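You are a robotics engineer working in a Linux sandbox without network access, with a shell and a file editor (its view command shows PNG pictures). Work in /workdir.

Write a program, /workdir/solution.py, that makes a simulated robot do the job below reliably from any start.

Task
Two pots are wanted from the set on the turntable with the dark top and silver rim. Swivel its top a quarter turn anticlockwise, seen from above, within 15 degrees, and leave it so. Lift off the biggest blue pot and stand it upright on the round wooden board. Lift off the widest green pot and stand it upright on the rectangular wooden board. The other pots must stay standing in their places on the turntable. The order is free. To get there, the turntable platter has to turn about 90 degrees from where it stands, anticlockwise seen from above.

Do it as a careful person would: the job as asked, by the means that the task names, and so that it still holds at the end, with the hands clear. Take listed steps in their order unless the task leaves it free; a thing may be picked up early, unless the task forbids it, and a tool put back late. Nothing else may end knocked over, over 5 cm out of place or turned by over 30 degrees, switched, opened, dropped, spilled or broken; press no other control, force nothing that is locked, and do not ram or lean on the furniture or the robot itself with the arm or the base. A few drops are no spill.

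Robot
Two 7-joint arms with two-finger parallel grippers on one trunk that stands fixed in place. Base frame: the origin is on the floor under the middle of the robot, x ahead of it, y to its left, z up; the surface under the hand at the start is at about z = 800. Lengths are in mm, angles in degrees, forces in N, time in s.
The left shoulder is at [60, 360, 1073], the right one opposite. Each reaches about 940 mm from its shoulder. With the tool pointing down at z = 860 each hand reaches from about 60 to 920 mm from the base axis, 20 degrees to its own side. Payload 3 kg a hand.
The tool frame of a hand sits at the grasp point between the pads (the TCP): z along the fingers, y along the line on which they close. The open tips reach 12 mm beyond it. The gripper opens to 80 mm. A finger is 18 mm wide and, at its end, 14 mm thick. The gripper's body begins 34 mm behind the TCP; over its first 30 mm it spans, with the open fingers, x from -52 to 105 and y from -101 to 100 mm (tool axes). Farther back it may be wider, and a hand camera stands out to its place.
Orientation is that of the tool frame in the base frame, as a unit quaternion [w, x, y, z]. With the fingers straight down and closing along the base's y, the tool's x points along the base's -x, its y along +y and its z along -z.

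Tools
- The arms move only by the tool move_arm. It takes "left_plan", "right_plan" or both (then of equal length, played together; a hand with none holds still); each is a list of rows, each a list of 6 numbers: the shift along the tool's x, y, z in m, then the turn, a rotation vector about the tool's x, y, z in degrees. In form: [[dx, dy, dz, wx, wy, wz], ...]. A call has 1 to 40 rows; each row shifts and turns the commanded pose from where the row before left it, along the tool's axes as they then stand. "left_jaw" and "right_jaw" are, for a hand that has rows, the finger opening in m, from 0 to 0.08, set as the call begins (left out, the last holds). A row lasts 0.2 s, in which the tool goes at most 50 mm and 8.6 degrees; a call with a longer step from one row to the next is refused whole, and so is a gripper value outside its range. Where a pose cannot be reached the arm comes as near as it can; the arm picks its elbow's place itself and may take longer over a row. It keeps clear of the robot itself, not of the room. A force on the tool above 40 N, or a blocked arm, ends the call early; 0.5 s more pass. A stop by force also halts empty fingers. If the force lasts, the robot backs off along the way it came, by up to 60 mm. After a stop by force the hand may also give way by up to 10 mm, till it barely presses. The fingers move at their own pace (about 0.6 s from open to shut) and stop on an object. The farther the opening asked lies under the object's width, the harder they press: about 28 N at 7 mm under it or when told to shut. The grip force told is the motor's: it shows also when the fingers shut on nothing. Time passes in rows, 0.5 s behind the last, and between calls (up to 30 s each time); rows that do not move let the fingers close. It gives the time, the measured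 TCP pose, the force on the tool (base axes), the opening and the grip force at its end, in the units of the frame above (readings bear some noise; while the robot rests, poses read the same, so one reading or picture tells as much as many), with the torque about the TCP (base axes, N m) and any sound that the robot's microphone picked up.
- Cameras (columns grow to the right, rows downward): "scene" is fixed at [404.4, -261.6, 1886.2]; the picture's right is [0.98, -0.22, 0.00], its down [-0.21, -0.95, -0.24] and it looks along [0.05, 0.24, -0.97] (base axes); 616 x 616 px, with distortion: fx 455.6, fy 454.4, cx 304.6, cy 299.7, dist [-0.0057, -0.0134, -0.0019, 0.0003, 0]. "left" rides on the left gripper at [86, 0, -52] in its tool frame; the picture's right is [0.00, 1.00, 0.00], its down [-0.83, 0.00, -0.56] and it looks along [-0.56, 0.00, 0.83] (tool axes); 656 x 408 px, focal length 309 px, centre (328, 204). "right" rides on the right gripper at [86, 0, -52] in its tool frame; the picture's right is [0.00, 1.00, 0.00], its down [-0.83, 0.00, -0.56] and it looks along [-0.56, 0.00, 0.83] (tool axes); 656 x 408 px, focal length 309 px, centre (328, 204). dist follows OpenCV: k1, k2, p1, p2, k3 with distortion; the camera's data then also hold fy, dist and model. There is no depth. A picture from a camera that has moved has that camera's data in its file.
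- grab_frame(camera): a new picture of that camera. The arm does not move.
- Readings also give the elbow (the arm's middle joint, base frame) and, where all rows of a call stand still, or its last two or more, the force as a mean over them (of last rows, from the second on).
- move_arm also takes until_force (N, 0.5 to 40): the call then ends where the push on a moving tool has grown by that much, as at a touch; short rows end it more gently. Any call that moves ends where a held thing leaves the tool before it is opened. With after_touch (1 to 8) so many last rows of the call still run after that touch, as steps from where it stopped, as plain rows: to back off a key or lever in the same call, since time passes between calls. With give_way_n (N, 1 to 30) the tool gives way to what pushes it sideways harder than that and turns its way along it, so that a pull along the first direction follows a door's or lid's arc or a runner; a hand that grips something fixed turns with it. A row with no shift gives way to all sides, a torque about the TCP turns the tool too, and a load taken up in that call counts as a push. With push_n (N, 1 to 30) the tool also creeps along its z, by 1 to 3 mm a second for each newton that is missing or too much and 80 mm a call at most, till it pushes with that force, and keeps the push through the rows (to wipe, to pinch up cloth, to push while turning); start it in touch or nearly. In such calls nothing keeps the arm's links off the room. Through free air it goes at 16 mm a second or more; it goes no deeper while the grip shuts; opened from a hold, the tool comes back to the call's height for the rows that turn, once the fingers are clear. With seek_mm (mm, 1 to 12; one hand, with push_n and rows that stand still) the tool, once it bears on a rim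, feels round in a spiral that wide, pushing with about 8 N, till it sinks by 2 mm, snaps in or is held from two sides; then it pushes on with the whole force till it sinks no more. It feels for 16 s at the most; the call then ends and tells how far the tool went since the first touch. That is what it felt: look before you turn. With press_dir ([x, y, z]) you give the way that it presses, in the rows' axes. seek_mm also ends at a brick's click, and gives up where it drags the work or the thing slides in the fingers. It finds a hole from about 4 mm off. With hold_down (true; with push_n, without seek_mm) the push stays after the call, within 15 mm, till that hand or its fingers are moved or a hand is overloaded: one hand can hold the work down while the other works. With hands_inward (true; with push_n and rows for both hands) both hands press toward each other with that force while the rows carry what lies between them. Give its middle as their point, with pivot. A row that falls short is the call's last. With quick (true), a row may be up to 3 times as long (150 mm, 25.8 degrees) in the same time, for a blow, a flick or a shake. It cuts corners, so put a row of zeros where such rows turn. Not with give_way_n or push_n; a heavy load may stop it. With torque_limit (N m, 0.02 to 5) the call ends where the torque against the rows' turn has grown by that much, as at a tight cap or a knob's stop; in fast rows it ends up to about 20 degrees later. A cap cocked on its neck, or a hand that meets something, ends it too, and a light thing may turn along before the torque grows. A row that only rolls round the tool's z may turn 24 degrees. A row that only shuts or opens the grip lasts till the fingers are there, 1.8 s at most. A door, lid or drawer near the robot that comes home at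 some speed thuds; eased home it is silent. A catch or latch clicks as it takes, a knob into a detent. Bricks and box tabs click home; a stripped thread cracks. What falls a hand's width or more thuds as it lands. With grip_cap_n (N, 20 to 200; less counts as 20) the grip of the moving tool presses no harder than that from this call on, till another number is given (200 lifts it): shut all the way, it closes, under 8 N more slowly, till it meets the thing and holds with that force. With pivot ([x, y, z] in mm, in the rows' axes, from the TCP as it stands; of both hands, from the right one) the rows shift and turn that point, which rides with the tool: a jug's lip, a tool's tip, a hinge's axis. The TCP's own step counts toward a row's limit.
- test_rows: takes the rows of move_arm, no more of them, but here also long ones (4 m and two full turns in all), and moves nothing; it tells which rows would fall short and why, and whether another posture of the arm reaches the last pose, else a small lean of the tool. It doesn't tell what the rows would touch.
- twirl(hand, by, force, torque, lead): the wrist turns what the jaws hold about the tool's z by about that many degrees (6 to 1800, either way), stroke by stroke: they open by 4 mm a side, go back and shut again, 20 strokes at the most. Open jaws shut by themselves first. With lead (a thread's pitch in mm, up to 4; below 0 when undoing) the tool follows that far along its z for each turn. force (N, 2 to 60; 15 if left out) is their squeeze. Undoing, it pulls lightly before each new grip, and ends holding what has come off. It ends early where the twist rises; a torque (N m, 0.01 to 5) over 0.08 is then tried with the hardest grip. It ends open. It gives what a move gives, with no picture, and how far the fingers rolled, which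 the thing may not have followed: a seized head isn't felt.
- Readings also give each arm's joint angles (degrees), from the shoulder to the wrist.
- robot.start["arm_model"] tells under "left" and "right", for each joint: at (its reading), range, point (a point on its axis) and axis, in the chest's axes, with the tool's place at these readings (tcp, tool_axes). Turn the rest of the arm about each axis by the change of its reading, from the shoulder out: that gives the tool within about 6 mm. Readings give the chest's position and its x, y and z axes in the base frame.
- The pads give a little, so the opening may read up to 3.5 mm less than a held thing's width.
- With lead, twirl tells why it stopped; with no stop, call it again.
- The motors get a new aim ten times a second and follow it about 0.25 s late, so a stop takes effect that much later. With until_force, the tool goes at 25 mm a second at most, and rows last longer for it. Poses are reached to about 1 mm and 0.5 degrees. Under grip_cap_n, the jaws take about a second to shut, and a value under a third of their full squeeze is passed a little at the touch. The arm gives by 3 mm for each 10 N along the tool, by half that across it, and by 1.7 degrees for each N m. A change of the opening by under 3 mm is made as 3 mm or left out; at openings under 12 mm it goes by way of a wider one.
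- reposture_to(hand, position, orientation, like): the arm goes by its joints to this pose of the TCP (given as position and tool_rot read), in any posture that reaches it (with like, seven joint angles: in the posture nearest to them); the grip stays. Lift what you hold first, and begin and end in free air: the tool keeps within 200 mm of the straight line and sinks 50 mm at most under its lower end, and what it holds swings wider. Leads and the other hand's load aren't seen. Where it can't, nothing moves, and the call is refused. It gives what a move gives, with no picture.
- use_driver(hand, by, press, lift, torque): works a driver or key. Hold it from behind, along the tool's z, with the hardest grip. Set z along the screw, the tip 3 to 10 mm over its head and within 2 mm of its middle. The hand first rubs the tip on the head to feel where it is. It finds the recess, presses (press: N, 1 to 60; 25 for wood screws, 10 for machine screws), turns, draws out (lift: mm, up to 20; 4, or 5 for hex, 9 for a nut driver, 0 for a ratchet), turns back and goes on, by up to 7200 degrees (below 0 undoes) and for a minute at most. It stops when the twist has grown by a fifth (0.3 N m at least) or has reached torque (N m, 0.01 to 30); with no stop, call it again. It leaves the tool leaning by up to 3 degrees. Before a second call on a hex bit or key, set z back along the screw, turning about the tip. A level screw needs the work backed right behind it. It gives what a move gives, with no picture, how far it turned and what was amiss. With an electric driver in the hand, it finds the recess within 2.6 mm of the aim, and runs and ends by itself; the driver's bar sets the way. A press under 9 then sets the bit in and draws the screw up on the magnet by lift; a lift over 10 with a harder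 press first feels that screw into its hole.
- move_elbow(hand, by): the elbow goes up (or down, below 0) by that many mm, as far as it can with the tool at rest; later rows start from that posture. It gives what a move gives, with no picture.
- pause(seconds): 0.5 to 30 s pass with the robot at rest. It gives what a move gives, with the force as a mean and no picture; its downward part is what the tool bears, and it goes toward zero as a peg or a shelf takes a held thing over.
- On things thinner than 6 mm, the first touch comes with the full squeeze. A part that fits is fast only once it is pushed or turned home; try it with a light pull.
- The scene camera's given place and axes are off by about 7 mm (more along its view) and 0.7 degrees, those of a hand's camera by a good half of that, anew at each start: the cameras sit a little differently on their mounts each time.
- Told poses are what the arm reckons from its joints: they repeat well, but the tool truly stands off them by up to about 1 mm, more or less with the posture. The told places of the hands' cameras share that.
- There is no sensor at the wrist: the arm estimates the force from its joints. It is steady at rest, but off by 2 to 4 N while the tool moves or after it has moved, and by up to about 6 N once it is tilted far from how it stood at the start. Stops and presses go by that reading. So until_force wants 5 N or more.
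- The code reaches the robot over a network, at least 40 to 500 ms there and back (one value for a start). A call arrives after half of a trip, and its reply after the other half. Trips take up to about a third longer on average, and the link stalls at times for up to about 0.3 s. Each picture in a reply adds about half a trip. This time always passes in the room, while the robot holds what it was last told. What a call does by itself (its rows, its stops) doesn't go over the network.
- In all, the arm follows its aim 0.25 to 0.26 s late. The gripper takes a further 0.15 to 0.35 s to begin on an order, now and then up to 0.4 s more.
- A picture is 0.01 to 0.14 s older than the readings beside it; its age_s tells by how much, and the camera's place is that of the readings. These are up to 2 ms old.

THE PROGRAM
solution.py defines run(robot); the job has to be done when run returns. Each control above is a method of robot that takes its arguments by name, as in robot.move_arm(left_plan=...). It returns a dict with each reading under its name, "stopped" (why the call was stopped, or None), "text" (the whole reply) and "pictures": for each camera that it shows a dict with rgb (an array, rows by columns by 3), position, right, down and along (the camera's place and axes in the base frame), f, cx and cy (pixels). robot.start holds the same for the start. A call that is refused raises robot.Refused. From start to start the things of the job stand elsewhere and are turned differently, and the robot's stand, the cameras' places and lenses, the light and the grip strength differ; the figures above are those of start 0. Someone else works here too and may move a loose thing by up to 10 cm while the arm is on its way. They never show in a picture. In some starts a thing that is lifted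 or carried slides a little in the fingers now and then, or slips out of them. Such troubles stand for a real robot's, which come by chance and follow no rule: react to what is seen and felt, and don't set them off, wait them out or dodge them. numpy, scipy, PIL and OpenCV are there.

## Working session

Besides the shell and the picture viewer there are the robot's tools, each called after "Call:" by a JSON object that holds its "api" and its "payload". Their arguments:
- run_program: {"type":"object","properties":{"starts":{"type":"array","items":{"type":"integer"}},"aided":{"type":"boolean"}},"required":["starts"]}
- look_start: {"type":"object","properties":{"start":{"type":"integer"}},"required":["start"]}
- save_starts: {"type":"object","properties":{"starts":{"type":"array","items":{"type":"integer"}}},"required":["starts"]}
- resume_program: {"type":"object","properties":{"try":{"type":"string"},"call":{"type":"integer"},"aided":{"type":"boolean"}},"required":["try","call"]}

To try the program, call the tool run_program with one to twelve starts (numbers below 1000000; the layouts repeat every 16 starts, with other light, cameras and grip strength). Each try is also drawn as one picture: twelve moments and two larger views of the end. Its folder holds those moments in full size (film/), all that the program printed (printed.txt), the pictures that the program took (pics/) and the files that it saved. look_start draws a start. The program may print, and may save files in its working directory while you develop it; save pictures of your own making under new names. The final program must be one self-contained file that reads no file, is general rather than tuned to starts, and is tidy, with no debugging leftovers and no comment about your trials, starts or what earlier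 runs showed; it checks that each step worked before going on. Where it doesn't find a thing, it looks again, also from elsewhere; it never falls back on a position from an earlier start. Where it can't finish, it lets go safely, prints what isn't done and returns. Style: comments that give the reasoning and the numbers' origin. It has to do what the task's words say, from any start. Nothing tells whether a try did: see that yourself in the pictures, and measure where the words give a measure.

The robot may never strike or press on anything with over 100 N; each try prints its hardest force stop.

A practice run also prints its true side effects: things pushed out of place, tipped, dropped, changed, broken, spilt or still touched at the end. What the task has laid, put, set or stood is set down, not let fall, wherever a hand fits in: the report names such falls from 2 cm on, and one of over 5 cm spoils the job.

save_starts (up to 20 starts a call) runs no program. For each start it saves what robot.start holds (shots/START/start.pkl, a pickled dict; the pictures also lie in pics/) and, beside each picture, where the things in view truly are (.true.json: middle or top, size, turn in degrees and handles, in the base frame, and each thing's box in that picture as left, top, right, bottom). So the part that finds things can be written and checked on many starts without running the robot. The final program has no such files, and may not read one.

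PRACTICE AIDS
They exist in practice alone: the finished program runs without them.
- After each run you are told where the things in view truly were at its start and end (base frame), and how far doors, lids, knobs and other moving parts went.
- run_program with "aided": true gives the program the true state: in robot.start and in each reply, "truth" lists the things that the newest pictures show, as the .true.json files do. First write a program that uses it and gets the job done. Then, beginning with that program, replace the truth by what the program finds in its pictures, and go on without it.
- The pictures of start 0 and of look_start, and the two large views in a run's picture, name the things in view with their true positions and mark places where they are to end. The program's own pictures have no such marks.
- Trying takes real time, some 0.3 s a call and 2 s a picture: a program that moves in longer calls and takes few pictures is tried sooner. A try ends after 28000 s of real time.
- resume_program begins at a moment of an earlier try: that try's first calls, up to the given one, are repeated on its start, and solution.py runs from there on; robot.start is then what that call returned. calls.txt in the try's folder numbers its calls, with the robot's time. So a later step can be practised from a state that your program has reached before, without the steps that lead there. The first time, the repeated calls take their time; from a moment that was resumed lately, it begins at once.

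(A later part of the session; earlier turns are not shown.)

Call:
{"api": "run_program", "payload": {"starts": [1,2,3,4,5,6,7,8,12,13,14,15], "aided": true}}

```text
start 1: the program ran to its end; ended at 57 s after 31 calls; force stops 0; side effects: none; picture: runs/006_start1/film.png
truly, at the start (base frame, mm): turntable platter middle [830.0, -50.0, 919.0], turned to -0.0 degrees (shut 0.0, open 90.0); large round pot middle [857.0, 54.0, 952.0], turned -98.0 degrees; wooden bat middle [299.0, -235.0, 804.0], turned 90.0 degrees; wide round pot middle [903.0, -17.0, 952.0], turned -98.0 degrees; clay board top [268.0, 222.0, 812.0], turned 88.0 degrees; drill clutch ring middle [613.0, 358.0, 958.0], turned to 320.4 degrees (shut 0.0, open 320.0); drill chuck with its bit middle [650.0, 365.0, 958.0], turned to 0.0 degrees (shut 0.0, open 90.0); small round pot middle [749.0, -124.0, 946.0], turned -98.0 degrees; cordless drill middle [558.0, 349.0, 893.0], turned 10.0 degrees; rolling pin middle [485.0, -390.0, 828.0], turned -90.0 degrees; cut-out clay disc middle [600.0, -360.0, 809.0], turned -90.0 degrees; small round pot middle [768.0, -73.0, 946.0], turned -98.0 degrees; scrap dish middle [600.0, -380.0, 818.0], turned -90.0 degrees; cut-out clay disc middle [580.0, -380.0, 809.0], turned -90.0 degrees; cut-out clay disc middle [620.0, -380.0, 809.0], turned -90.0 degrees; slant-mouthed pot middle [808.0, -119.0, 943.0], turned -98.0 degrees
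truly, at the end (base frame, mm): turntable platter middle [830.0, -50.0, 919.0], turned to 89.3 degrees (shut 0.0, open 90.0); large round pot middle [298.0, -234.0, 835.0], turned -88.0 degrees; wooden bat middle [299.0, -235.0, 804.0], turned 90.0 degrees; wide round pot middle [798.0, 23.0, 952.0], turned -9.0 degrees; clay board top [268.0, 222.0, 812.0], turned 88.0 degrees; wheel speed dial middle [470.0, 572.0, 854.0], turned to 0.0 degrees (shut 0.0, open 240.0); water bowl middle [320.0, 630.0, 831.0], turned -90.0 degrees; drill clutch ring middle [613.0, 358.0, 958.0], turned to 320.4 degrees (shut 0.0, open 320.0); cordless drill middle [558.0, 349.0, 893.0], turned 10.0 degrees; rolling pin middle [485.0, -390.0, 828.0], turned -90.0 degrees; drill chuck with its bit middle [650.0, 365.0, 958.0], turned to 0.0 degrees (shut 0.0, open 90.0)
truly, parts that move: turntable platter turns from 0 (shut) to 90 (open) degrees: -0 at the start, -0.3 to 90.2 on the way, 89.3 at the end; drill clutch ring turns from 0 (shut) to 320 (open) degrees: 320.4 at the start, 320.4 to 320.4 on the way, 320.4 at the end; drill chuck with its bit turns from 0 (shut) to 90 (open) degrees: 0 at the start, 0 to 0 on the way, 0 at the end; wheel speed dial turns from 0 (shut) to 240 (open) degrees: 0 at the start, 0 to 0 on the way, 0 at the end

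start 2: the program ran to its end; ended at 98 s after 51 calls; force stops 0; side effects: none; picture: runs/006_start2/film.png
truly, at the start (base frame, mm): turntable platter middle [880.0, 0.0, 919.0], turned to -0.0 degrees (shut 0.0, open 90.0); large round pot middle [907.0, 104.0, 952.0], turned -98.0 degrees; wooden bat middle [375.0, -199.0, 804.0], turned 91.0 degrees; wide round pot middle [953.0, 33.0, 952.0], turned -98.0 degrees; clay board top [368.0, 203.0, 812.0], turned -81.0 degrees; drill direction selector middle [618.0, 405.0, 932.0], slid to 4.0 (shut -4.0, open 4.0); drill clutch ring middle [663.0, 409.0, 958.0], turned to 320.4 degrees (shut 0.0, open 320.0); cordless drill middle [608.0, 399.0, 893.0], turned 10.0 degrees; drill chuck with its bit middle [700.0, 415.0, 958.0], turned to 0.0 degrees (shut 0.0, open 90.0); wooden rib middle [580.0, 223.0, 803.0], turned -20.0 degrees; small round pot middle [799.0, -74.0, 946.0], turned -98.0 degrees; rolling pin middle [535.0, -340.0, 828.0], turned -90.0 degrees; clay board middle [368.0, 203.0, 806.0], turned -79.0 degrees; cut-out clay disc middle [650.0, -310.0, 809.0], turned -90.0 degrees; cut-out clay disc middle [630.0, -330.0, 809.0], turned -90.0 degrees; scrap dish middle [650.0, -330.0, 818.0], turned -90.0 degrees
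truly, at the end (base frame, mm): turntable platter middle [880.0, 0.0, 919.0], turned to 88.0 degrees (shut 0.0, open 90.0); large round pot middle [376.0, -197.0, 835.0], turned -11.0 degrees; wooden bat middle [375.0, -199.0, 804.0], turned 91.0 degrees; wide round pot middle [368.0, 197.0, 839.0], turned -113.0 degrees; clay board top [368.0, 203.0, 812.0], turned -81.0 degrees; wheel speed dial middle [520.0, 622.0, 854.0], turned to 0.0 degrees (shut 0.0, open 240.0); water bowl middle [370.0, 680.0, 831.0], turned -90.0 degrees; drill clutch ring middle [663.0, 409.0, 958.0], turned to 320.4 degrees (shut 0.0, open 320.0)
truly, parts that move: turntable platter turns from 0 (shut) to 90 (open) degrees: -0 at the start, -0 to 90.3 on the way, 88 at the end; drill direction selector slides from -4 (shut) to 4 (open) mm: 4 at the start, 4 to 4 on the way, 4 at the end; drill clutch ring turns from 0 (shut) to 320 (open) degrees: 320.4 at the start, 320.4 to 320.4 on the way, 320.4 at the end; drill chuck with its bit turns from 0 (shut) to 90 (open) degrees: 0 at the start, 0 to 0 on the way, 0 at the end; wheel speed dial turns from 0 (shut) to 240 (open) degrees: 0 at the start, 0 to 0 on the way, 0 at the end

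start 3: the program ran to its end; ended at 87 s after 51 calls; force stops 0; side effects: none; picture: runs/006_start3/film.png
truly, at the start (base frame, mm): turntable platter middle [880.0, 0.0, 919.0], turned to -0.0 degrees (shut 0.0, open 90.0); large round pot middle [907.0, 104.0, 952.0], turned -98.0 degrees; wooden bat middle [343.0, -104.0, 804.0], turned 86.0 degrees; wide round pot middle [953.0, 33.0, 952.0], turned -98.0 degrees; clay board top [390.0, 170.0, 812.0], turned -92.0 degrees; drill clutch ring middle [663.0, 409.0, 958.0], turned to 320.4 degrees (shut 0.0, open 320.0); drill chuck with its bit middle [700.0, 415.0, 958.0], turned to 0.0 degrees (shut 0.0, open 90.0); cordless drill middle [608.0, 399.0, 893.0], turned 10.0 degrees; wooden rib middle [580.0, 223.0, 803.0], turned -20.0 degrees; rolling pin middle [535.0, -340.0, 828.0], turned -90.0 degrees; clay board middle [390.0, 170.0, 806.0], turned -90.0 degrees; cut-out clay disc middle [630.0, -330.0, 809.0], turned -90.0 degrees; cut-out clay disc middle [650.0, -310.0, 809.0], turned -90.0 degrees; small round pot middle [799.0, -74.0, 946.0], turned -98.0 degrees; scrap dish middle [650.0, -330.0, 818.0], turned -90.0 degrees; wheel speed dial middle [520.0, 622.0, 854.0], turned to 0.0 degrees (shut 0.0, open 240.0)
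truly, at the end (base frame, mm): turntable platter middle [880.0, 0.0, 919.0], turned to 89.1 degrees (shut 0.0, open 90.0); large round pot middle [344.0, -101.0, 835.0], turned -8.0 degrees; wooden bat middle [343.0, -104.0, 804.0], turned 86.0 degrees; wide round pot middle [393.0, 168.0, 839.0], turned -85.0 degrees; clay board top [390.0, 170.0, 812.0], turned -92.0 degrees; wheel speed dial middle [520.0, 622.0, 854.0], turned to 0.0 degrees (shut 0.0, open 240.0); water bowl middle [370.0, 680.0, 831.0], turned -90.0 degrees; drill clutch ring middle [663.0, 409.0, 958.0], turned to 320.4 degrees (shut 0.0, open 320.0)
truly, parts that move: turntable platter turns from 0 (shut) to 90 (open) degrees: -0 at the start, -0 to 90.1 on the way, 89.1 at the end; drill clutch ring turns from 0 (shut) to 320 (open) degrees: 320.4 at the start, 320.4 to 320.4 on the way, 320.4 at the end; drill chuck with its bit turns from 0 (shut) to 90 (open) degrees: 0 at the start, 0 to 0 on the way, 0 at the end; wheel speed dial turns from 0 (shut) to 240 (open) degrees: 0 at the start, 0 to 0 on the way, 0 at the end

start 4: the program ran to its end; ended at 84 s after 51 calls; force stops 0; side effects: none; picture: runs/006_start4/film.png
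truly, at the start (base frame, mm): turntable platter middle [830.0, 0.0, 919.0], turned to -0.0 degrees (shut 0.0, open 90.0); large round pot middle [857.0, 104.0, 952.0], turned -98.0 degrees; wooden bat middle [307.0, -239.0, 804.0], turned 1.0 degrees; wide round pot middle [903.0, 33.0, 952.0], turned -98.0 degrees; clay board top [289.0, 154.0, 812.0], turned 90.0 degrees; drill clutch ring middle [613.0, 409.0, 958.0], turned to 320.4 degrees (shut 0.0, open 320.0); drill chuck with its bit middle [650.0, 415.0, 958.0], turned to 0.0 degrees (shut 0.0, open 90.0); drill direction selector middle [568.0, 405.0, 932.0], slid to 4.0 (shut -4.0, open 4.0); drill trigger middle [587.0, 404.0, 915.0], slid to -0.0 (shut 0.0, open 8.0); cordless drill middle [558.0, 399.0, 893.0], turned 10.0 degrees; wooden rib middle [530.0, 223.0, 803.0], turned -20.0 degrees; small round pot middle [814.0, 46.0, 946.0], turned -98.0 degrees; small round pot middle [768.0, -22.0, 946.0], turned -98.0 degrees; rolling pin middle [485.0, -340.0, 828.0], turned -90.0 degrees; small round pot middle [749.0, -74.0, 946.0], turned -98.0 degrees; scrap dish middle [600.0, -330.0, 818.0], turned -90.0 degrees
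truly, at the end (base frame, mm): turntable platter middle [830.0, 0.0, 919.0], turned to 89.6 degrees (shut 0.0, open 90.0); large round pot middle [304.0, -235.0, 835.0], turned -1.0 degrees; wooden bat middle [307.0, -239.0, 804.0], turned 1.0 degrees; wide round pot middle [291.0, 152.0, 839.0], turned -127.0 degrees; clay board top [289.0, 154.0, 812.0], turned 90.0 degrees; drill clutch ring middle [613.0, 409.0, 958.0], turned to 320.4 degrees (shut 0.0, open 320.0); wheel speed dial middle [470.0, 622.0, 854.0], turned to 0.0 degrees (shut 0.0, open 240.0); drill trigger middle [587.0, 404.0, 915.0], slid to -0.0 (shut 0.0, open 8.0); cordless drill middle [558.0, 399.0, 893.0], turned 10.0 degrees; drill chuck with its bit middle [650.0, 415.0, 958.0], turned to 0.0 degrees (shut 0.0, open 90.0); water bowl middle [320.0, 680.0, 831.0], turned -90.0 degrees; bisque test tile middle [470.0, -620.0, 804.0], turned -90.0 degrees
truly, parts that move: turntable platter turns from 0 (shut) to 90 (open) degrees: -0 at the start, -0 to 91.1 on the way, 89.6 at the end; drill clutch ring turns from 0 (shut) to 320 (open) degrees: 320.4 at the start, 320.4 to 320.4 on the way, 320.4 at the end; drill chuck with its bit turns from 0 (shut) to 90 (open) degrees: 0 at the start, 0 to 0 on the way, 0 at the end; drill direction selector slides from -4 (shut) to 4 (open) mm: 4 at the start, 4 to 4 on the way, 4 at the end; drill trigger slides from 0 (shut) to 8 (open) mm: -0 at the start, -0 to -0 on the way, -0 at the end; wheel speed dial turns from 0 (shut) to 240 (open) degrees: 0 at the start, 0 to 0 on the way, 0 at the end

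start 5: the program ran to its end; ended at 102 s after 51 calls; force stops 0; side effects: none; picture: runs/006_start5/film.png
truly, at the start (base frame, mm): turntable platter middle [880.0, 0.0, 919.0], turned to -0.0 degrees (shut 0.0, open 90.0); large round pot middle [907.0, 104.0, 952.0], turned -98.0 degrees; wooden bat middle [347.0, -184.0, 804.0], turned 170.0 degrees; wide round pot middle [953.0, 33.0, 952.0], turned -98.0 degrees; clay board top [353.0, 109.0, 812.0], turned 165.0 degrees; rolling pin middle [535.0, -340.0, 828.0], turned -90.0 degrees; cut-out clay disc middle [630.0, -330.0, 809.0], turned -90.0 degrees; cut-out clay disc middle [650.0, -310.0, 809.0], turned -90.0 degrees; scrap dish middle [650.0, -330.0, 818.0], turned -90.0 degrees; cut-out clay disc middle [650.0, -350.0, 809.0], turned -90.0 degrees; cut-out clay disc middle [670.0, -330.0, 809.0], turned -90.0 degrees; drill direction selector middle [618.0, 405.0, 932.0], slid to 4.0 (shut -4.0, open 4.0); small round pot middle [799.0, -74.0, 946.0], turned -98.0 degrees; drill clutch ring middle [663.0, 409.0, 958.0], turned to 320.4 degrees (shut 0.0, open 320.0); wooden rib middle [580.0, 223.0, 803.0], turned -20.0 degrees; cordless drill middle [608.0, 399.0, 893.0], turned 10.0 degrees
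truly, at the end (base frame, mm): turntable platter middle [880.0, 0.0, 919.0], turned to 89.0 degrees (shut 0.0, open 90.0); large round pot middle [342.0, -187.0, 835.0], turned -12.0 degrees; wooden bat middle [347.0, -184.0, 804.0], turned 170.0 degrees; wide round pot middle [351.0, 111.0, 839.0], turned 84.0 degrees; clay board top [353.0, 109.0, 812.0], turned 165.0 degrees; drill direction selector middle [618.0, 405.0, 932.0], slid to 4.0 (shut -4.0, open 4.0); wheel speed dial middle [520.0, 622.0, 854.0], turned to 0.0 degrees (shut 0.0, open 240.0); water bowl middle [370.0, 680.0, 831.0], turned -90.0 degrees; drill clutch ring middle [663.0, 409.0, 958.0], turned to 320.4 degrees (shut 0.0, open 320.0); drill trigger middle [637.0, 404.0, 915.0], slid to -0.0 (shut 0.0, open 8.0)
truly, parts that move: turntable platter turns from 0 (shut) to 90 (open) degrees: -0 at the start, -0.3 to 91.1 on the way, 89 at the end; drill direction selector slides from -4 (shut) to 4 (open) mm: 4 at the start, 4 to 4 on the way, 4 at the end; drill clutch ring turns from 0 (shut) to 320 (open) degrees: 320.4 at the start, 320.4 to 320.4 on the way, 320.4 at the end; wheel speed dial turns from 0 (shut) to 240 (open) degrees: 0 at the start, 0 to 0 on the way, 0 at the end; drill chuck with its bit turns from 0 (shut) to 90 (open) degrees: 0 at the start, 0 to 0 on the way, 0 at the end; drill trigger slides from 0 (shut) to 8 (open) mm: -0 at the start, -0 to -0 on the way, -0 at the end

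start 6: the program ran to its end; ended at 94 s after 53 calls; force stops 0; side effects: pot blue large was dropped, not set down; large round pot was let fall 23 cm into its place; picture: runs/006_start6/film.png
truly, at the start (base frame, mm): turntable platter middle [830.0, 0.0, 919.0], turned to -0.0 degrees (shut 0.0, open 90.0); large round pot middle [917.0, 97.0, 952.0], turned -88.0 degrees; wooden bat middle [330.0, -130.0, 804.0], turned -90.0 degrees; wide round pot middle [920.0, -16.0, 952.0], turned 84.0 degrees; clay board top [321.0, 214.0, 812.0], turned 113.0 degrees; drill clutch ring middle [613.0, 409.0, 958.0], turned to 320.4 degrees (shut 0.0, open 320.0); drill chuck with its bit middle [650.0, 415.0, 958.0], turned to 0.0 degrees (shut 0.0, open 90.0); cordless drill middle [558.0, 399.0, 893.0], turned 10.0 degrees; small round pot middle [749.0, -74.0, 946.0], turned -98.0 degrees; wooden rib middle [530.0, 223.0, 803.0], turned -20.0 degrees; small round pot middle [768.0, -22.0, 946.0], turned -98.0 degrees; slant-mouthed pot middle [808.0, -69.0, 943.0], turned -98.0 degrees; small round pot middle [814.0, 46.0, 946.0], turned -98.0 degrees; cut-out clay disc middle [600.0, -310.0, 809.0], turned -90.0 degrees; wheel speed dial middle [470.0, 622.0, 854.0], turned to 0.0 degrees (shut 0.0, open 240.0); scrap dish middle [600.0, -330.0, 818.0], turned -90.0 degrees
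truly, at the end (base frame, mm): turntable platter middle [830.0, 0.0, 919.0], turned to 89.8 degrees (shut 0.0, open 90.0); large round pot middle [763.0, 177.0, 827.0], turned 160.0 degrees; wooden bat middle [330.0, -130.0, 804.0], turned -90.0 degrees; wide round pot middle [318.0, 210.0, 839.0], turned 32.0 degrees; clay board top [321.0, 214.0, 812.0], turned 113.0 degrees; drill clutch ring middle [613.0, 409.0, 958.0], turned to 320.4 degrees (shut 0.0, open 320.0); wheel speed dial middle [470.0, 622.0, 854.0], turned to 0.0 degrees (shut 0.0, open 240.0); cordless drill middle [558.0, 399.0, 893.0], turned 10.0 degrees; drill chuck with its bit middle [650.0, 415.0, 958.0], turned to 0.0 degrees (shut 0.0, open 90.0); water bowl middle [320.0, 680.0, 831.0], turned -90.0 degrees; bisque test tile middle [470.0, -620.0, 804.0], turned -90.0 degrees
truly, parts that move: turntable platter turns from 0 (shut) to 90 (open) degrees: -0 at the start, -0 to 89.8 on the way, 89.8 at the end; drill clutch ring turns from 0 (shut) to 320 (open) degrees: 320.4 at the start, 320.4 to 320.4 on the way, 320.4 at the end; drill chuck with its bit turns from 0 (shut) to 90 (open) degrees: 0 at the start, 0 to 0 on the way, 0 at the end; wheel speed dial turns from 0 (shut) to 240 (open) degrees: 0 at the start, 0 to 0 on the way, 0 at the end

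start 7: the program ran to its end; ended at 87 s after 52 calls; force stops 0; side effects: none; picture: runs/006_start7/film.png
truly, at the start (base frame, mm): turntable platter middle [880.0, 50.0, 919.0], turned to -0.0 degrees (shut 0.0, open 90.0); large round pot middle [907.0, 154.0, 952.0], turned -98.0 degrees; wooden bat middle [364.0, 41.0, 804.0], turned 109.0 degrees; wide round pot middle [953.0, 83.0, 952.0], turned -98.0 degrees; clay board top [378.0, 433.0, 812.0], turned 170.0 degrees; drill clutch ring middle [663.0, 459.0, 958.0], turned to 320.4 degrees (shut 0.0, open 320.0); drill direction selector middle [618.0, 455.0, 932.0], slid to 4.0 (shut -4.0, open 4.0); drill chuck with its bit middle [700.0, 465.0, 958.0], turned to 0.0 degrees (shut 0.0, open 90.0); cordless drill middle [608.0, 449.0, 893.0], turned 10.0 degrees; small round pot middle [799.0, -24.0, 946.0], turned -98.0 degrees; small round pot middle [818.0, 28.0, 946.0], turned -98.0 degrees; rolling pin middle [535.0, -290.0, 828.0], turned -90.0 degrees; wooden rib middle [580.0, 273.0, 803.0], turned -20.0 degrees; cut-out clay disc middle [650.0, -260.0, 809.0], turned -90.0 degrees; slant-mouthed pot middle [858.0, -19.0, 943.0], turned -98.0 degrees; cut-out clay disc middle [630.0, -280.0, 809.0], turned -90.0 degrees
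truly, at the end (base frame, mm): turntable platter middle [880.0, 50.0, 919.0], turned to 89.0 degrees (shut 0.0, open 90.0); large round pot middle [361.0, 41.0, 835.0], turned -11.0 degrees; wooden bat middle [364.0, 41.0, 804.0], turned 109.0 degrees; wide round pot middle [379.0, 431.0, 839.0], turned -91.0 degrees; clay board top [378.0, 433.0, 812.0], turned 170.0 degrees; drill direction selector middle [618.0, 455.0, 932.0], slid to 4.0 (shut -4.0, open 4.0); clay board middle [378.0, 433.0, 806.0], turned 172.0 degrees; drill clutch ring middle [663.0, 459.0, 958.0], turned to 320.4 degrees (shut 0.0, open 320.0); wheel speed dial middle [520.0, 672.0, 854.0], turned to 0.0 degrees (shut 0.0, open 240.0); cordless drill middle [608.0, 449.0, 893.0], turned 10.0 degrees; water bowl middle [370.0, 730.0, 831.0], turned -90.0 degrees
truly, parts that move: turntable platter turns from 0 (shut) to 90 (open) degrees: -0 at the start, -0 to 90.1 on the way, 89 at the end; drill clutch ring turns from 0 (shut) to 320 (open) degrees: 320.4 at the start, 320.4 to 320.4 on the way, 320.4 at the end; drill direction selector slides from -4 (shut) to 4 (open) mm: 4 at the start, 4 to 4 on the way, 4 at the end; drill chuck with its bit turns from 0 (shut) to 90 (open) degrees: 0 at the start, 0 to 0 on the way, 0 at the end; wheel speed dial turns from 0 (shut) to 240 (open) degrees: 0 at the start, 0 to 0 on the way, 0 at the end; wheel direction switch slides from 0 (shut) to 12 (open) mm: -0 at the start, -0 to -0 on the way, -0 at the end

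start 8: the program ran to its end; ended at 93 s after 51 calls; force stops 1, the hardest at 58 N; side effects: none; picture: runs/006_start8/film.png
truly, at the start (base frame, mm): turntable platter middle [830.0, 0.0, 919.0], turned to -0.0 degrees (shut 0.0, open 90.0); large round pot middle [857.0, 104.0, 952.0], turned -98.0 degrees; wooden bat middle [324.0, -16.0, 804.0], turned 11.0 degrees; wide round pot middle [929.0, -7.0, 952.0], turned 172.0 degrees; clay board top [312.0, 305.0, 812.0], turned -18.0 degrees; small round pot middle [749.0, -74.0, 946.0], turned -98.0 degrees; drill clutch ring middle [613.0, 409.0, 958.0], turned to 320.4 degrees (shut 0.0, open 320.0); drill chuck with its bit middle [650.0, 415.0, 958.0], turned to 0.0 degrees (shut 0.0, open 90.0); small round pot middle [768.0, -22.0, 946.0], turned -98.0 degrees; cordless drill middle [558.0, 399.0, 893.0], turned 10.0 degrees; slant-mouthed pot middle [808.0, -69.0, 943.0], turned -98.0 degrees; rolling pin middle [485.0, -340.0, 828.0], turned -90.0 degrees; cut-out clay disc middle [600.0, -310.0, 809.0], turned -90.0 degrees; scrap dish middle [600.0, -330.0, 818.0], turned -90.0 degrees; cut-out clay disc middle [580.0, -330.0, 809.0], turned -90.0 degrees; cut-out clay disc middle [620.0, -330.0, 809.0], turned -90.0 degrees
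truly, at the end (base frame, mm): turntable platter middle [830.0, 0.0, 919.0], turned to 88.9 degrees (shut 0.0, open 90.0); large round pot middle [324.0, -12.0, 835.0], turned -5.0 degrees; wooden bat middle [324.0, -16.0, 804.0], turned 11.0 degrees; wide round pot middle [313.0, 308.0, 839.0], turned 45.0 degrees; clay board top [312.0, 305.0, 812.0], turned -18.0 degrees; drill clutch ring middle [613.0, 409.0, 958.0], turned to 320.4 degrees (shut 0.0, open 320.0); wheel speed dial middle [470.0, 622.0, 854.0], turned to 0.0 degrees (shut 0.0, open 240.0); cordless drill middle [558.0, 399.0, 893.0], turned 10.0 degrees; drill chuck with its bit middle [650.0, 415.0, 958.0], turned to 0.0 degrees (shut 0.0, open 90.0); water bowl middle [320.0, 680.0, 831.0], turned -90.0 degrees
truly, parts that move: turntable platter turns from 0 (shut) to 90 (open) degrees: -0 at the start, -0 to 90 on the way, 88.9 at the end; drill clutch ring turns from 0 (shut) to 320 (open) degrees: 320.4 at the start, 320.4 to 320.4 on the way, 320.4 at the end; drill chuck with its bit turns from 0 (shut) to 90 (open) degrees: 0 at the start, 0 to 0 on the way, 0 at the end; wheel speed dial turns from 0 (shut) to 240 (open) degrees: 0 at the start, 0 to 0 on the way, 0 at the end

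start 12: the program ran to its end; ended at 100 s after 52 calls; force stops 0; side effects: none; picture: runs/006_start12/film.png
truly, at the start (base frame, mm): turntable platter middle [830.0, 50.0, 919.0], turned to -0.0 degrees (shut 0.0, open 90.0); large round pot middle [857.0, 154.0, 952.0], turned -98.0 degrees; wooden bat middle [313.0, -102.0, 804.0], turned -9.0 degrees; wide round pot middle [931.0, -13.0, 952.0], turned -2.0 degrees; clay board top [334.0, 338.0, 812.0], turned 66.0 degrees; drill direction selector middle [568.0, 454.0, 932.0], slid to 4.0 (shut -4.0, open 4.0); drill clutch ring middle [613.0, 458.0, 958.0], turned to 320.4 degrees (shut 0.0, open 320.0); small round pot middle [749.0, -24.0, 946.0], turned -98.0 degrees; cordless drill middle [558.0, 449.0, 893.0], turned 10.0 degrees; wooden rib middle [530.0, 272.0, 803.0], turned -20.0 degrees; drill chuck with its bit middle [650.0, 465.0, 958.0], turned to 0.0 degrees (shut 0.0, open 90.0); slant-mouthed pot middle [808.0, -19.0, 943.0], turned -98.0 degrees; small round pot middle [768.0, 27.0, 946.0], turned -98.0 degrees; clay board middle [334.0, 338.0, 806.0], turned 68.0 degrees; cut-out clay disc middle [600.0, -260.0, 809.0], turned -90.0 degrees; scrap dish middle [600.0, -280.0, 818.0], turned -90.0 degrees
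truly, at the end (base frame, mm): turntable platter middle [830.0, 50.0, 919.0], turned to 89.4 degrees (shut 0.0, open 90.0); large round pot middle [311.0, -109.0, 835.0], turned -1.0 degrees; wooden bat middle [313.0, -102.0, 804.0], turned -9.0 degrees; wide round pot middle [332.0, 337.0, 839.0], turned -95.0 degrees; clay board top [334.0, 338.0, 812.0], turned 66.0 degrees; drill clutch ring middle [613.0, 458.0, 958.0], turned to 320.4 degrees (shut 0.0, open 320.0); cordless drill middle [558.0, 449.0, 893.0], turned 10.0 degrees; drill chuck with its bit middle [650.0, 465.0, 958.0], turned to 0.0 degrees (shut 0.0, open 90.0); wheel speed dial middle [470.0, 672.0, 854.0], turned to 0.0 degrees (shut 0.0, open 240.0); bisque test tile middle [470.0, -570.0, 804.0], turned -90.0 degrees; water bowl middle [320.0, 730.0, 831.0], turned -90.0 degrees
truly, parts that move: turntable platter turns from 0 (shut) to 90 (open) degrees: -0 at the start, -0 to 89.9 on the way, 89.4 at the end; drill direction selector slides from -4 (shut) to 4 (open) mm: 4 at the start, 4 to 4 on the way, 4 at the end; drill clutch ring turns from 0 (shut) to 320 (open) degrees: 320.4 at the start, 320.4 to 320.4 on the way, 320.4 at the end; drill chuck with its bit turns from 0 (shut) to 90 (open) degrees: 0 at the start, 0 to 0 on the way, 0 at the end; wheel speed dial turns from 0 (shut) to 240 (open) degrees: 0 at the start, 0 to 0 on the way, 0 at the end

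start 13: the program ran to its end; ended at 90 s after 51 calls; force stops 0; side effects: none; picture: runs/006_start13/film.png
truly, at the start (base frame, mm): turntable platter middle [830.0, -100.0, 919.0], turned to -0.0 degrees (shut 0.0, open 90.0); large round pot middle [857.0, 4.0, 952.0], turned -98.0 degrees; wooden bat middle [313.0, -138.0, 804.0], turned 93.0 degrees; wide round pot middle [934.0, -150.0, 952.0], turned 168.0 degrees; clay board top [313.0, 207.0, 812.0], turned -48.0 degrees; drill clutch ring middle [613.0, 308.0, 958.0], turned to 320.4 degrees (shut 0.0, open 320.0); drill chuck with its bit middle [650.0, 315.0, 958.0], turned to 0.0 degrees (shut 0.0, open 90.0); cordless drill middle [558.0, 299.0, 893.0], turned 10.0 degrees; small round pot middle [749.0, -174.0, 946.0], turned -98.0 degrees; small round pot middle [768.0, -123.0, 946.0], turned -98.0 degrees; slant-mouthed pot middle [808.0, -169.0, 943.0], turned -98.0 degrees; cut-out clay disc middle [600.0, -410.0, 809.0], turned -90.0 degrees; wooden rib middle [530.0, 122.0, 803.0], turned -20.0 degrees; rolling pin middle [485.0, -440.0, 828.0], turned -90.0 degrees; scrap dish middle [600.0, -430.0, 818.0], turned -90.0 degrees; cut-out clay disc middle [580.0, -430.0, 809.0], turned -90.0 degrees
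truly, at the end (base frame, mm): turntable platter middle [830.0, -100.0, 919.0], turned to 88.0 degrees (shut 0.0, open 90.0); large round pot middle [311.0, -136.0, 835.0], turned -72.0 degrees; wooden bat middle [313.0, -138.0, 804.0], turned 93.0 degrees; wide round pot middle [314.0, 219.0, 839.0], turned 0.0 degrees; clay board top [313.0, 207.0, 812.0], turned -48.0 degrees; wheel speed dial middle [470.0, 522.0, 854.0], turned to 0.0 degrees (shut 0.0, open 240.0); water bowl middle [320.0, 580.0, 831.0], turned -90.0 degrees; rolling pin middle [485.0, -440.0, 828.0], turned -90.0 degrees; wheel direction switch middle [471.0, 688.0, 850.0], slid to -0.0 (shut 0.0, open 12.0); drill direction selector middle [568.0, 304.0, 932.0], slid to 4.0 (shut -4.0, open 4.0); drill clutch ring middle [613.0, 308.0, 958.0], turned to 320.4 degrees (shut 0.0, open 320.0); plain leather-hard cup middle [700.0, 610.0, 997.0], turned -90.0 degrees; wheel power switch middle [471.0, 725.0, 850.0], slid to -0.0 (shut 0.0, open 12.0)
truly, parts that move: turntable platter turns from 0 (shut) to 90 (open) degrees: -0 at the start, -0.3 to 90.4 on the way, 88 at the end; drill clutch ring turns from 0 (shut) to 320 (open) degrees: 320.4 at the start, 320.4 to 320.4 on the way, 320.4 at the end; drill chuck with its bit turns from 0 (shut) to 90 (open) degrees: 0 at the start, 0 to 0 on the way, 0 at the end; wheel speed dial turns from 0 (shut) to 240 (open) degrees: 0 at the start, 0 to 0 on the way, 0 at the end; wheel direction switch slides from 0 (shut) to 12 (open) mm: -0 at the start, -0 to -0 on the way, -0 at the end; wheel power switch slides from 0 (shut) to 12 (open) mm: -0 at the start, -0 to -0 on the way, -0 at the end; drill direction selector slides from -4 (shut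) to 4 (open) mm: 4 at the start, 4 to 4 on the way, 4 at the end; drill trigger slides from 0 (shut) to 8 (open) mm: -0 at the start, -0 to -0 on the way, -0 at the end

start 14: the program ran to its end; ended at 95 s after 51 calls; force stops 0; side effects: none; picture: runs/006_start14/film.png
truly, at the start (base frame, mm): turntable platter middle [880.0, 0.0, 919.0], turned to -0.0 degrees (shut 0.0, open 90.0); large round pot middle [907.0, 104.0, 952.0], turned -98.0 degrees; wooden bat middle [380.0, -130.0, 804.0], turned -90.0 degrees; wide round pot middle [953.0, 33.0, 952.0], turned -98.0 degrees; clay board top [359.0, 213.0, 812.0], turned -52.0 degrees; drill clutch ring middle [663.0, 409.0, 958.0], turned to 320.4 degrees (shut 0.0, open 320.0); drill chuck with its bit middle [700.0, 415.0, 958.0], turned to 0.0 degrees (shut 0.0, open 90.0); cordless drill middle [608.0, 399.0, 893.0], turned 10.0 degrees; wooden rib middle [580.0, 223.0, 803.0], turned -20.0 degrees; rolling pin middle [535.0, -340.0, 828.0], turned -90.0 degrees; small round pot middle [799.0, -74.0, 946.0], turned -98.0 degrees; clay board middle [359.0, 213.0, 806.0], turned -50.0 degrees; cut-out clay disc middle [650.0, -310.0, 809.0], turned -90.0 degrees; cut-out clay disc middle [630.0, -330.0, 809.0], turned -90.0 degrees; scrap dish middle [650.0, -330.0, 818.0], turned -90.0 degrees; cut-out clay disc middle [670.0, -330.0, 809.0], turned -90.0 degrees
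truly, at the end (base frame, mm): turntable platter middle [880.0, 0.0, 919.0], turned to 90.7 degrees (shut 0.0, open 90.0); large round pot middle [374.0, -132.0, 835.0], turned -11.0 degrees; wooden bat middle [380.0, -130.0, 804.0], turned -90.0 degrees; wide round pot middle [360.0, 210.0, 839.0], turned -111.0 degrees; clay board top [359.0, 213.0, 812.0], turned -52.0 degrees; wheel speed dial middle [520.0, 622.0, 854.0], turned to 0.0 degrees (shut 0.0, open 240.0); water bowl middle [370.0, 680.0, 831.0], turned -90.0 degrees; drill clutch ring middle [663.0, 409.0, 958.0], turned to 320.4 degrees (shut 0.0, open 320.0)
truly, parts that move: turntable platter turns from 0 (shut) to 90 (open) degrees: -0 at the start, -0 to 90.7 on the way, 90.7 at the end; drill clutch ring turns from 0 (shut) to 320 (open) degrees: 320.4 at the start, 320.4 to 320.4 on the way, 320.4 at the end; drill chuck with its bit turns from 0 (shut) to 90 (open) degrees: 0 at the start, 0 to 0 on the way, 0 at the end; wheel speed dial turns from 0 (shut) to 240 (open) degrees: 0 at the start, 0 to 0 on the way, 0 at the end

start 15: the program ran to its end; ended at 58 s after 31 calls; force stops 0; side effects: none; picture: runs/006_start15/film.png
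truly, at the start (base frame, mm): turntable platter middle [930.0, -100.0, 919.0], turned to -0.0 degrees (shut 0.0, open 90.0); large round pot middle [957.0, 4.0, 952.0], turned -98.0 degrees; wooden bat middle [405.0, -362.0, 804.0], turned -7.0 degrees; wide round pot middle [1003.0, -67.0, 952.0], turned -98.0 degrees; clay board top [388.0, 219.0, 812.0], turned 80.0 degrees; drill clutch ring middle [713.0, 309.0, 958.0], turned to 320.4 degrees (shut 0.0, open 320.0); rolling pin middle [585.0, -440.0, 828.0], turned -90.0 degrees; drill chuck with its bit middle [750.0, 315.0, 958.0], turned to 0.0 degrees (shut 0.0, open 90.0); cordless drill middle [658.0, 299.0, 893.0], turned 10.0 degrees; cut-out clay disc middle [680.0, -430.0, 809.0], turned -90.0 degrees; cut-out clay disc middle [700.0, -410.0, 809.0], turned -90.0 degrees; scrap dish middle [700.0, -430.0, 818.0], turned -90.0 degrees; cut-out clay disc middle [700.0, -450.0, 809.0], turned -90.0 degrees; cut-out clay disc middle [720.0, -430.0, 809.0], turned -90.0 degrees; small round pot middle [849.0, -174.0, 946.0], turned -98.0 degrees; wooden rib middle [630.0, 123.0, 803.0], turned -20.0 degrees
truly, at the end (base frame, mm): turntable platter middle [930.0, -100.0, 919.0], turned to 89.1 degrees (shut 0.0, open 90.0); large round pot middle [406.0, -359.0, 835.0], turned -141.0 degrees; wooden bat middle [405.0, -362.0, 804.0], turned -7.0 degrees; wide round pot middle [898.0, -27.0, 952.0], turned -9.0 degrees; clay board top [388.0, 219.0, 812.0], turned 80.0 degrees; water bowl middle [420.0, 580.0, 831.0], turned -90.0 degrees; wheel speed dial middle [570.0, 522.0, 854.0], turned to 0.0 degrees (shut 0.0, open 240.0)
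truly, parts that move: turntable platter turns from 0 (shut) to 90 (open) degrees: -0 at the start, -0.2 to 90.3 on the way, 89.1 at the end; drill clutch ring turns from 0 (shut) to 320 (open) degrees: 320.4 at the start, 320.4 to 320.4 on the way, 320.4 at the end; drill chuck with its bit turns from 0 (shut) to 90 (open) degrees: 0 at the start, 0 to 0 on the way, 0 at the end; wheel speed dial turns from 0 (shut) to 240 (open) degrees: 0 at the start, 0 to 0 on the way, 0 at the end
```

```bash
cd /workdir
grep -E "LOST|MOVED (wood|clay|turn|cord|roll)|NO BOARD" runs/006_*/log.txt | cut -c1-220; echo; grep -A12 "grasp plan" runs/006_start6/log.txt | grep -v MOVED | head -14 | cut -c1-260; grep -B3 -A4 -E "^LOST" runs/006_start6/log.txt | grep -v MOVED| cut -c1-330; grep -E "^lost" runs/006_start6/log.txt | cut -c1-400;  grep -B2 -A2 "40 N\|force" runs/006_start8/log.txt | grep -v MOVED | tail -14| cut -c1-300
```

```text
runs/006_start1/log.txt:NO BOARD
runs/006_start15/log.txt:NO BOARD

grasp plan (15.0, 'left', 0, -1, 0, np.float64(653.6739490067572), np.float64(28.0))
go left 38.0 err [-0.6  2.2 -3. ] pos [694.5, 73.1, 1037.0] F [-1.2, -1.8, 0.1] w 80.0 0.1 q [ 158.  -50. -111.   81.  -46.   80.   26.] None []
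pre [('large', [735.0, 90.0, 952.0], 0.0, 0)]
go left 39.6 err [ 0.2 -0.5 -0.5] pos [722.6, 57.9, 1004.5] F [0.4, 1.1, -0.5] w 30.4 0.0 q [ 164.  -58. -111.   73.  -53.   82.   26.] None []
above [('large', [735.0, 90.0, 952.0], 0.0, 0)]
go left 42.1 err [-0.5  0.1  0.2] pos [721.9, 58.5, 960.2] F [0.6, -0.6, -0.7] w 30.4 0.1 q [ 163.  -60. -113.   76.  -55.   78.   27.] None []
go left 44.1 err [ 0.  -0.8  0.2] pos [722.4, 57.6, 960.2] F [-0.5, 0.4, -0.4] w 6.0 39.4 q [ 163.  -61. -113.   76.  -55.   78.   27.] None []
shut [('large', [734.0, 91.0, 955.0], 2.0, 5), ('turnt', [830.0, 0.0, 919.0], None, 88.0)]
go left 45.6 err [ 0.  -0.4 -0.3] pos [713.3, 62.2, 1014.7] F [1.5, -0.4, -2.2] w 6.0 38.9 q [ 162.  -56. -110.   76.  -53.   82.   27.] None []
--
grasp plan (11.0, 'left', 0, 1, 20, np.float64(688.1652403866252), np.float64(32.4126816591042))
go left 66.3 err [-2.3  0.1 -1.2] pos [832.5, 139.9, 1038.8] F [0.6, -0.8, -0.3] w 79.8 0.1 q [154. -72. -94.  68. -80.  75.  24.] None []
pre [('wide ', [849.0, 89.0, 952.0], 172.0, 0)]
go left 68.8 err [-0.8 -0.9 -0.3] pos [862.8, 130.7, 1004.7] F [0.7, -0.3, -1.1] w 29.9 0.0 q [162. -76. -97.  57. -81.  72.  20.] None []
go right 14.2 err [ 0.1  1.1 -0.4] pos [704.4, 12.3, 951.5] F [-2.3, -0.3, -0.2] w 0.0 21.6 q [ 41.  33. -12. 100. -23.  25.  52.] None []
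go right 16.7 err [-0.3  0.4 10.4] pos [704.0, 11.6, 940.3] F [-2.0, 0.5, -0.1] w 0.0 22.0 q [ 41.  34. -12. 100. -24.  24.  52.] stopped in row 9 (right hand): the force on the tool changed by as much as was asked; the commanded pose now lies on the row's line, as far along as the tool got []
go right 23.4 err [-0.   0.2  0. ] pos [820.1, -126.0, 940.3] F [-2.7, 0.1, 9.2] w 0.0 21.7 q [-10.  47.  32.  86. -11.  26. -28.] None []
go right 26.3 err [ 1.2  0.2 -5.3] pos [671.3, -125.8, 1085.0] F [-1.9, -3.1, -1.6] w 0.0 21.4 q [-29.  10.  50. 118.  11.  29. -34.] None []
--
over [('large', [323.0, -17.0, 937.0], -5.0, 5), ('woode', [324.0, -16.0, 804.0], 11.0, 0)]
go left 48.2 err [-0.2 -0.5  0.9] pos [309.5, -47.3, 858.9] F [-1.2, -0.3, -0.1] w 6.6 28.0 q [ 36.  12.  21. 142.  -9.  28.  40.] None []
go left 50.6 err [ 0.7  0.2 10.4] pos [310.4, -46.6, 841.4] F [-1.6, 1.3, -1.1] w 6.6 28.2 q [ 37.  14.  20. 142. -11.  25.  42.] stopped in row 9 (left hand): the force on the tool changed by as much as was asked; the commanded pose now lies on the row's line, as far along as the tool got []
--
over [('wide ', [311.0, 308.0, 944.0], 49.0, 11), ('clay ', [312.0, 305.0, 806.0], -16.0, 0)]
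go left 81.7 err [ 0.  -0.3  0.6] pos [349.9, 329.0, 862.6] F [-1.0, 0.5, -2.6] w 8.2 27.9 q [-46. -25.  68. 168.  24.  36. 119.] None []
go left 84.1 err [-0.5 -0.   8.3] pos [349.4, 329.3, 843.3] F [-2.1, 1.0, -3.1] w 8.2 27.8 q [-58. -28.  83. 167.  36.  35. 111.] stopped in row 9 (left hand): the force on the tool passed its limit at 58 N (the readings are from after the stop); the commanded pose is now the measured one []
down [('wide ', [310.0, 307.0, 844.0], 49.0, 11), ('clay ', [312.0, 305.0, 806.0], -16.0, 0)]
go left 85.7 err [ 0.2 -0.2  0. ] pos [349.6, 329.1, 843.3] F [-2.3, 1.2, -2.0] w 30.1 0.0 q [-58. -28.  83. 167.  36.  35. 111.] None []
```

View /workdir/runs/006_start6/film.png

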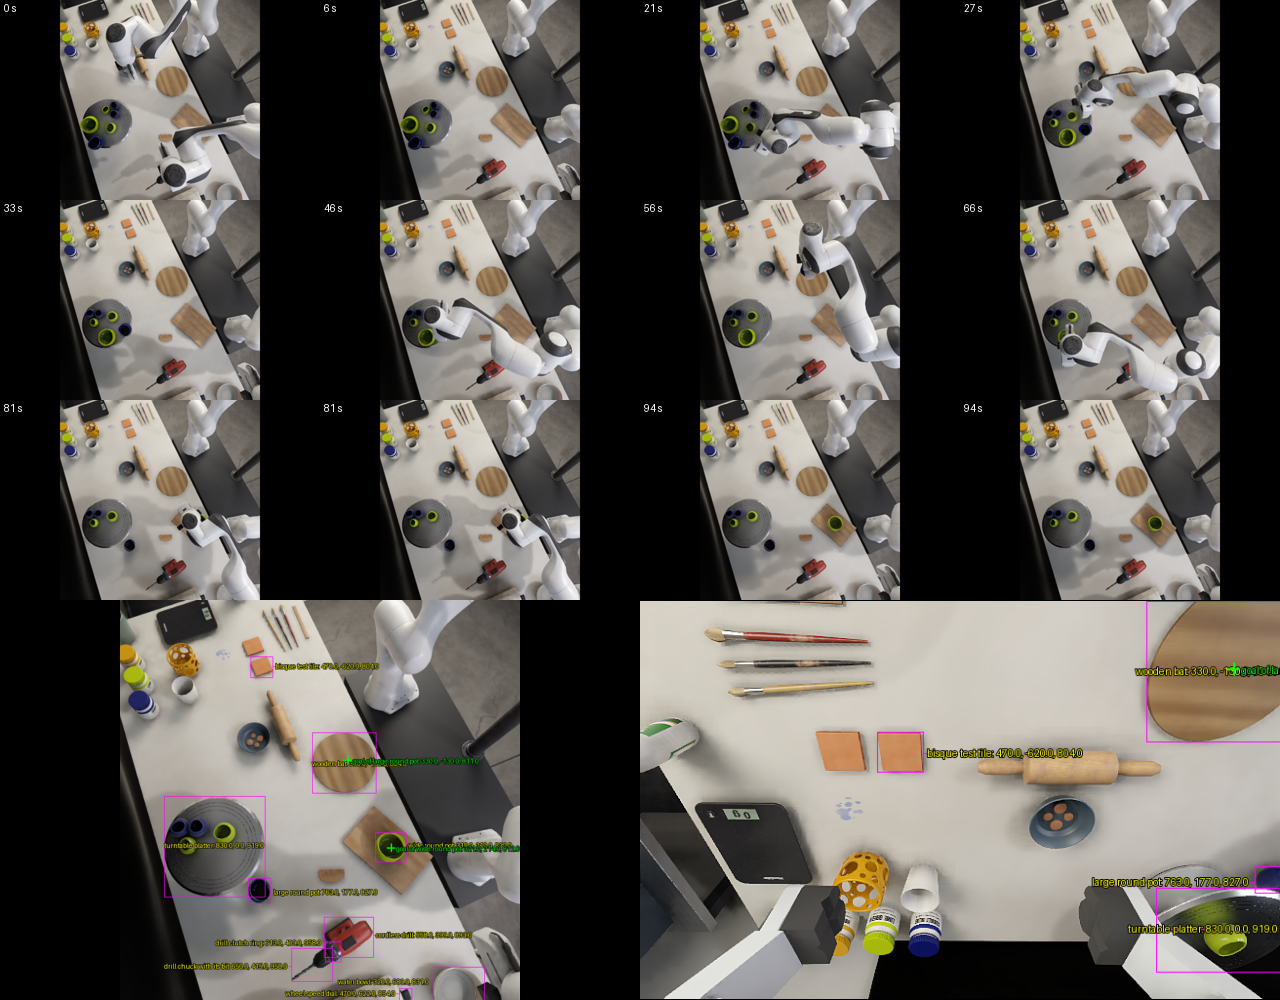

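```bash
cd /workdir; grep -v MOVED runs/006_start6/log.txt | sed -n '/^lift/,/^grasp plan/p' | head -14 | cut -c1-250; for s in 1 2 3 4 5 6 7 8 12 13 14 15; do echo "== $s"; grep -E "^(grasp plan|shut|lift|over|down)" runs/006_start$s/log.txt | sed -E "s/np.float64//g; s/, \('(turnt|woode|clay ).*//; s/\.0([],])/\1/g; s/(\.[0-9])[0-9]+/\1/g; s/[][(),']//g" | tr '\n' '|' | cut -c1-420; echo; done
```

```text
lift [('large', [725.0, 95.0, 1010.0], 2.0, 5), ('turnt', [830.0, 0.0, 919.0], None, 88.0)]
put 45 496.5337110093437
go left 49.3 err [77.7 46.7 18.2] pos [398.2, -116.0, 961.2] F [0.5, -0.1, -1.5] w 6.0 39.2 q [164. -63. -92. 113. -66.  78.  76.] None []
over [('large', [408.0, -82.0, 956.0], 6.0, 5), ('woode', [330.0, -130.0, 804.0], -90.0, 0)]
go left 50.4 err [ 77.3  46.5 102.1] pos [397.8, -116.2, 960.1] F [1.0, -1.0, -0.5] w 6.0 38.9 q [164. -65. -91. 113. -68.  79.  77.] None []
go left 52.4 err [ 77.5  46.3 125. ] pos [398.0, -116.4, 956.0] F [0.5, -1.2, -1.2] w 6.0 39.3 q [164. -68. -90. 113. -71.  81.  79.] None []
down [('large', [407.0, -83.0, 951.0], 7.0, 4), ('woode', [330.0, -130.0, 804.0], -90.0, 0)]
go left 53.9 err [-0.1  0.  -0.3] pos [397.9, -116.4, 955.7] F [0.6, -0.8, -1.4] w 29.9 0.1 q [164. -68. -90. 114. -71.  81.  79.] None []
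go left 56.3 err [-0.1 -0.3  0.5] pos [397.9, -116.7, 1156.5] F [2.0, 1.2, -3.4] w 29.9 0.0 q [164. -52. -78.  98. -51.  93.  70.] None []
left [('large', [400.0, -98.0, 1129.0], -6.0, 46), ('woode', [330.0, -130.0, 804.0], -90.0, 0)]
go left 61.2 err [ 2.3 -0.8  2.1] pos [332.3, 519.2, 1222.1] F [0.9, 0.2, -2.0] w 79.8 0.1 q [ 65. -84. -38. 129. -47. 123.  31.] None []
grasp plan (11.0, 'left', 0, 1, 20, np.float64(688.1652403866252), np.float64(32.4126816591042))
lift [('wide ', [844.0, 93.0, 1006.0], 176.0, 3), ('turnt', [830.0, 0.0, 919.0], None, 89.8)]
put -135 296.43330970215936
== 1
grasp plan 15 right 0 1 0 673.1 16.0|shut large 725 -24 952 -13 0|lift large 715 -29 1007 -14 1|over large 298 -234 933 -88 1|down large 297 -233 835 -88 0|

== 2
grasp plan 13 left 0 -1 10 677.3 19.1|shut large 776 30 955 -7 6|lift large 767 33 1010 -8 4|over large 376 -199 937 -11 4|down large 375 -197 836 -11 4|grasp plan 10.5 left 10 1 20 685.1 19.7|shut wide  850 73 953 -6 1|lift wide  841 76 1004 -6 6|over wide  368 200 936 -114 6|down wide  368 200 842 -113 5|

== 3
grasp plan 13 left 0 -1 10 677.7 19.1|shut large 776 28 955 -7 5|lift large 767 33 1011 -7 5|over large 344 -102 935 -11 5|down large 343 -103 836 -8 5|grasp plan 10.5 left 10 1 20 684.2 19.7|shut wide  850 73 953 -5 1|lift wide  841 77 1004 -4 2|over wide  391 169 937 -85 3|down wide  391 168 840 -85 2|

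== 4
grasp plan 15 left 0 -1 0 670.9 16.0|shut large 724 26 954 -6 4|lift large 714 31 1009 -6 4|over large 306 -239 938 -1 3|down large 304 -238 836 -1 4|grasp plan 13.5 left 10 1 5 689.7 27.0|shut wide  797 73 953 -7 2|lift wide  786 75 1004 -6 4|over wide  289 152 937 -127 4|down wide  289 153 840 -127 3|

== 5
grasp plan 13 left 0 -1 10 677.2 19.1|shut large 774 27 955 -6 5|lift large 765 30 1011 -6 6|over large 347 -182 940 -13 5|down large 347 -183 837 -13 5|grasp plan 10.5 left 10 1 20 683.6 19.7|shut wide  848 72 953 -6 1|lift wide  839 74 1004 -5 2|over wide  352 111 938 84 2|down wide  352 111 840 84 2|

== 6
grasp plan 15 left 0 -1 0 653.6 28.0|shut large 734 91 955 2 5|lift large 725 95 1010 2 5|over large 408 -82 956 6 5|down large 407 -83 951 7 4|grasp plan 11 left 0 1 20 688.1 32.4|shut wide  854 89 952 178 0|lift wide  844 93 1006 176 3|over wide  318 209 937 31 3|down wide  317 211 841 32 2|

== 7
grasp plan 14.5 left -10 -1 0 689.1 16.0|shut large 776 82 955 -7 6|lift large 766 85 1011 -8 6|over large 365 41 936 -7 6|down large 364 43 837 -7 6|grasp plan 11.5 left 10 1 15 686.9 22.3|shut wide  851 124 952 -6 0|lift wide  842 127 1005 -6 1|over wide  378 432 936 -91 1|down wide  379 431 840 -91 0|

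== 8
grasp plan 15 left 0 -1 0 670.0 18.4|shut large 725 31 954 -7 5|lift large 716 36 1010 -7 5|over large 323 -17 937 -5 5|down large 324 -14 837 -5 5|grasp plan 11.5 left -10 -1 15 684.7 15.6|shut wide  842 98 959 -102 11|lift wide  832 100 1016 -102 11|over wide  311 308 944 49 11|down wide  310 307 844 49 11|

== 12
grasp plan 15 left 0 -1 0 650.0 23.3|shut large 724 78 956 -6 6|lift large 715 83 1011 -6 6|over large 312 -101 937 0 6|down large 312 -101 837 1 6|grasp plan 9 left -20 -1 25 686.5 17.0|shut wide  896 150 953 85 1|lift wide  886 153 1009 85 1|over wide  331 336 938 -95 1|down wide  332 338 840 -95 2|

== 13
grasp plan 15 right 0 1 0 653.0 28.0|shut large 723 -72 952 -15 0|lift large 714 -77 1007 -16 0|over large 312 -137 934 -73 1|down large 311 -136 836 -72 1|grasp plan 6 left -20 -1 40 689.3 17.0|shut wide  889 -6 960 -113 15|lift wide  879 -1 1017 -113 15|over wide  318 216 945 4 14|down wide  317 214 845 4 15|

== 14
grasp plan 13 left 0 -1 10 677.3 19.1|shut large 776 28 955 -8 6|lift large 767 33 1011 -8 6|over large 379 -127 936 -11 6|down large 379 -129 837 -10 6|grasp plan 10.5 left 10 1 20 685.1 19.7|shut wide  851 73 953 -4 1|lift wide  840 77 1003 -5 3|over wide  359 211 940 -111 2|down wide  359 211 840 -111 2|

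== 15
grasp plan 12 right 0 1 15 688.4 21.3|shut large 823 -73 952 -14 1|lift large 814 -77 1007 -15 2|over large 405 -358 934 -141 2|down large 405 -359 835 -141 0|
```

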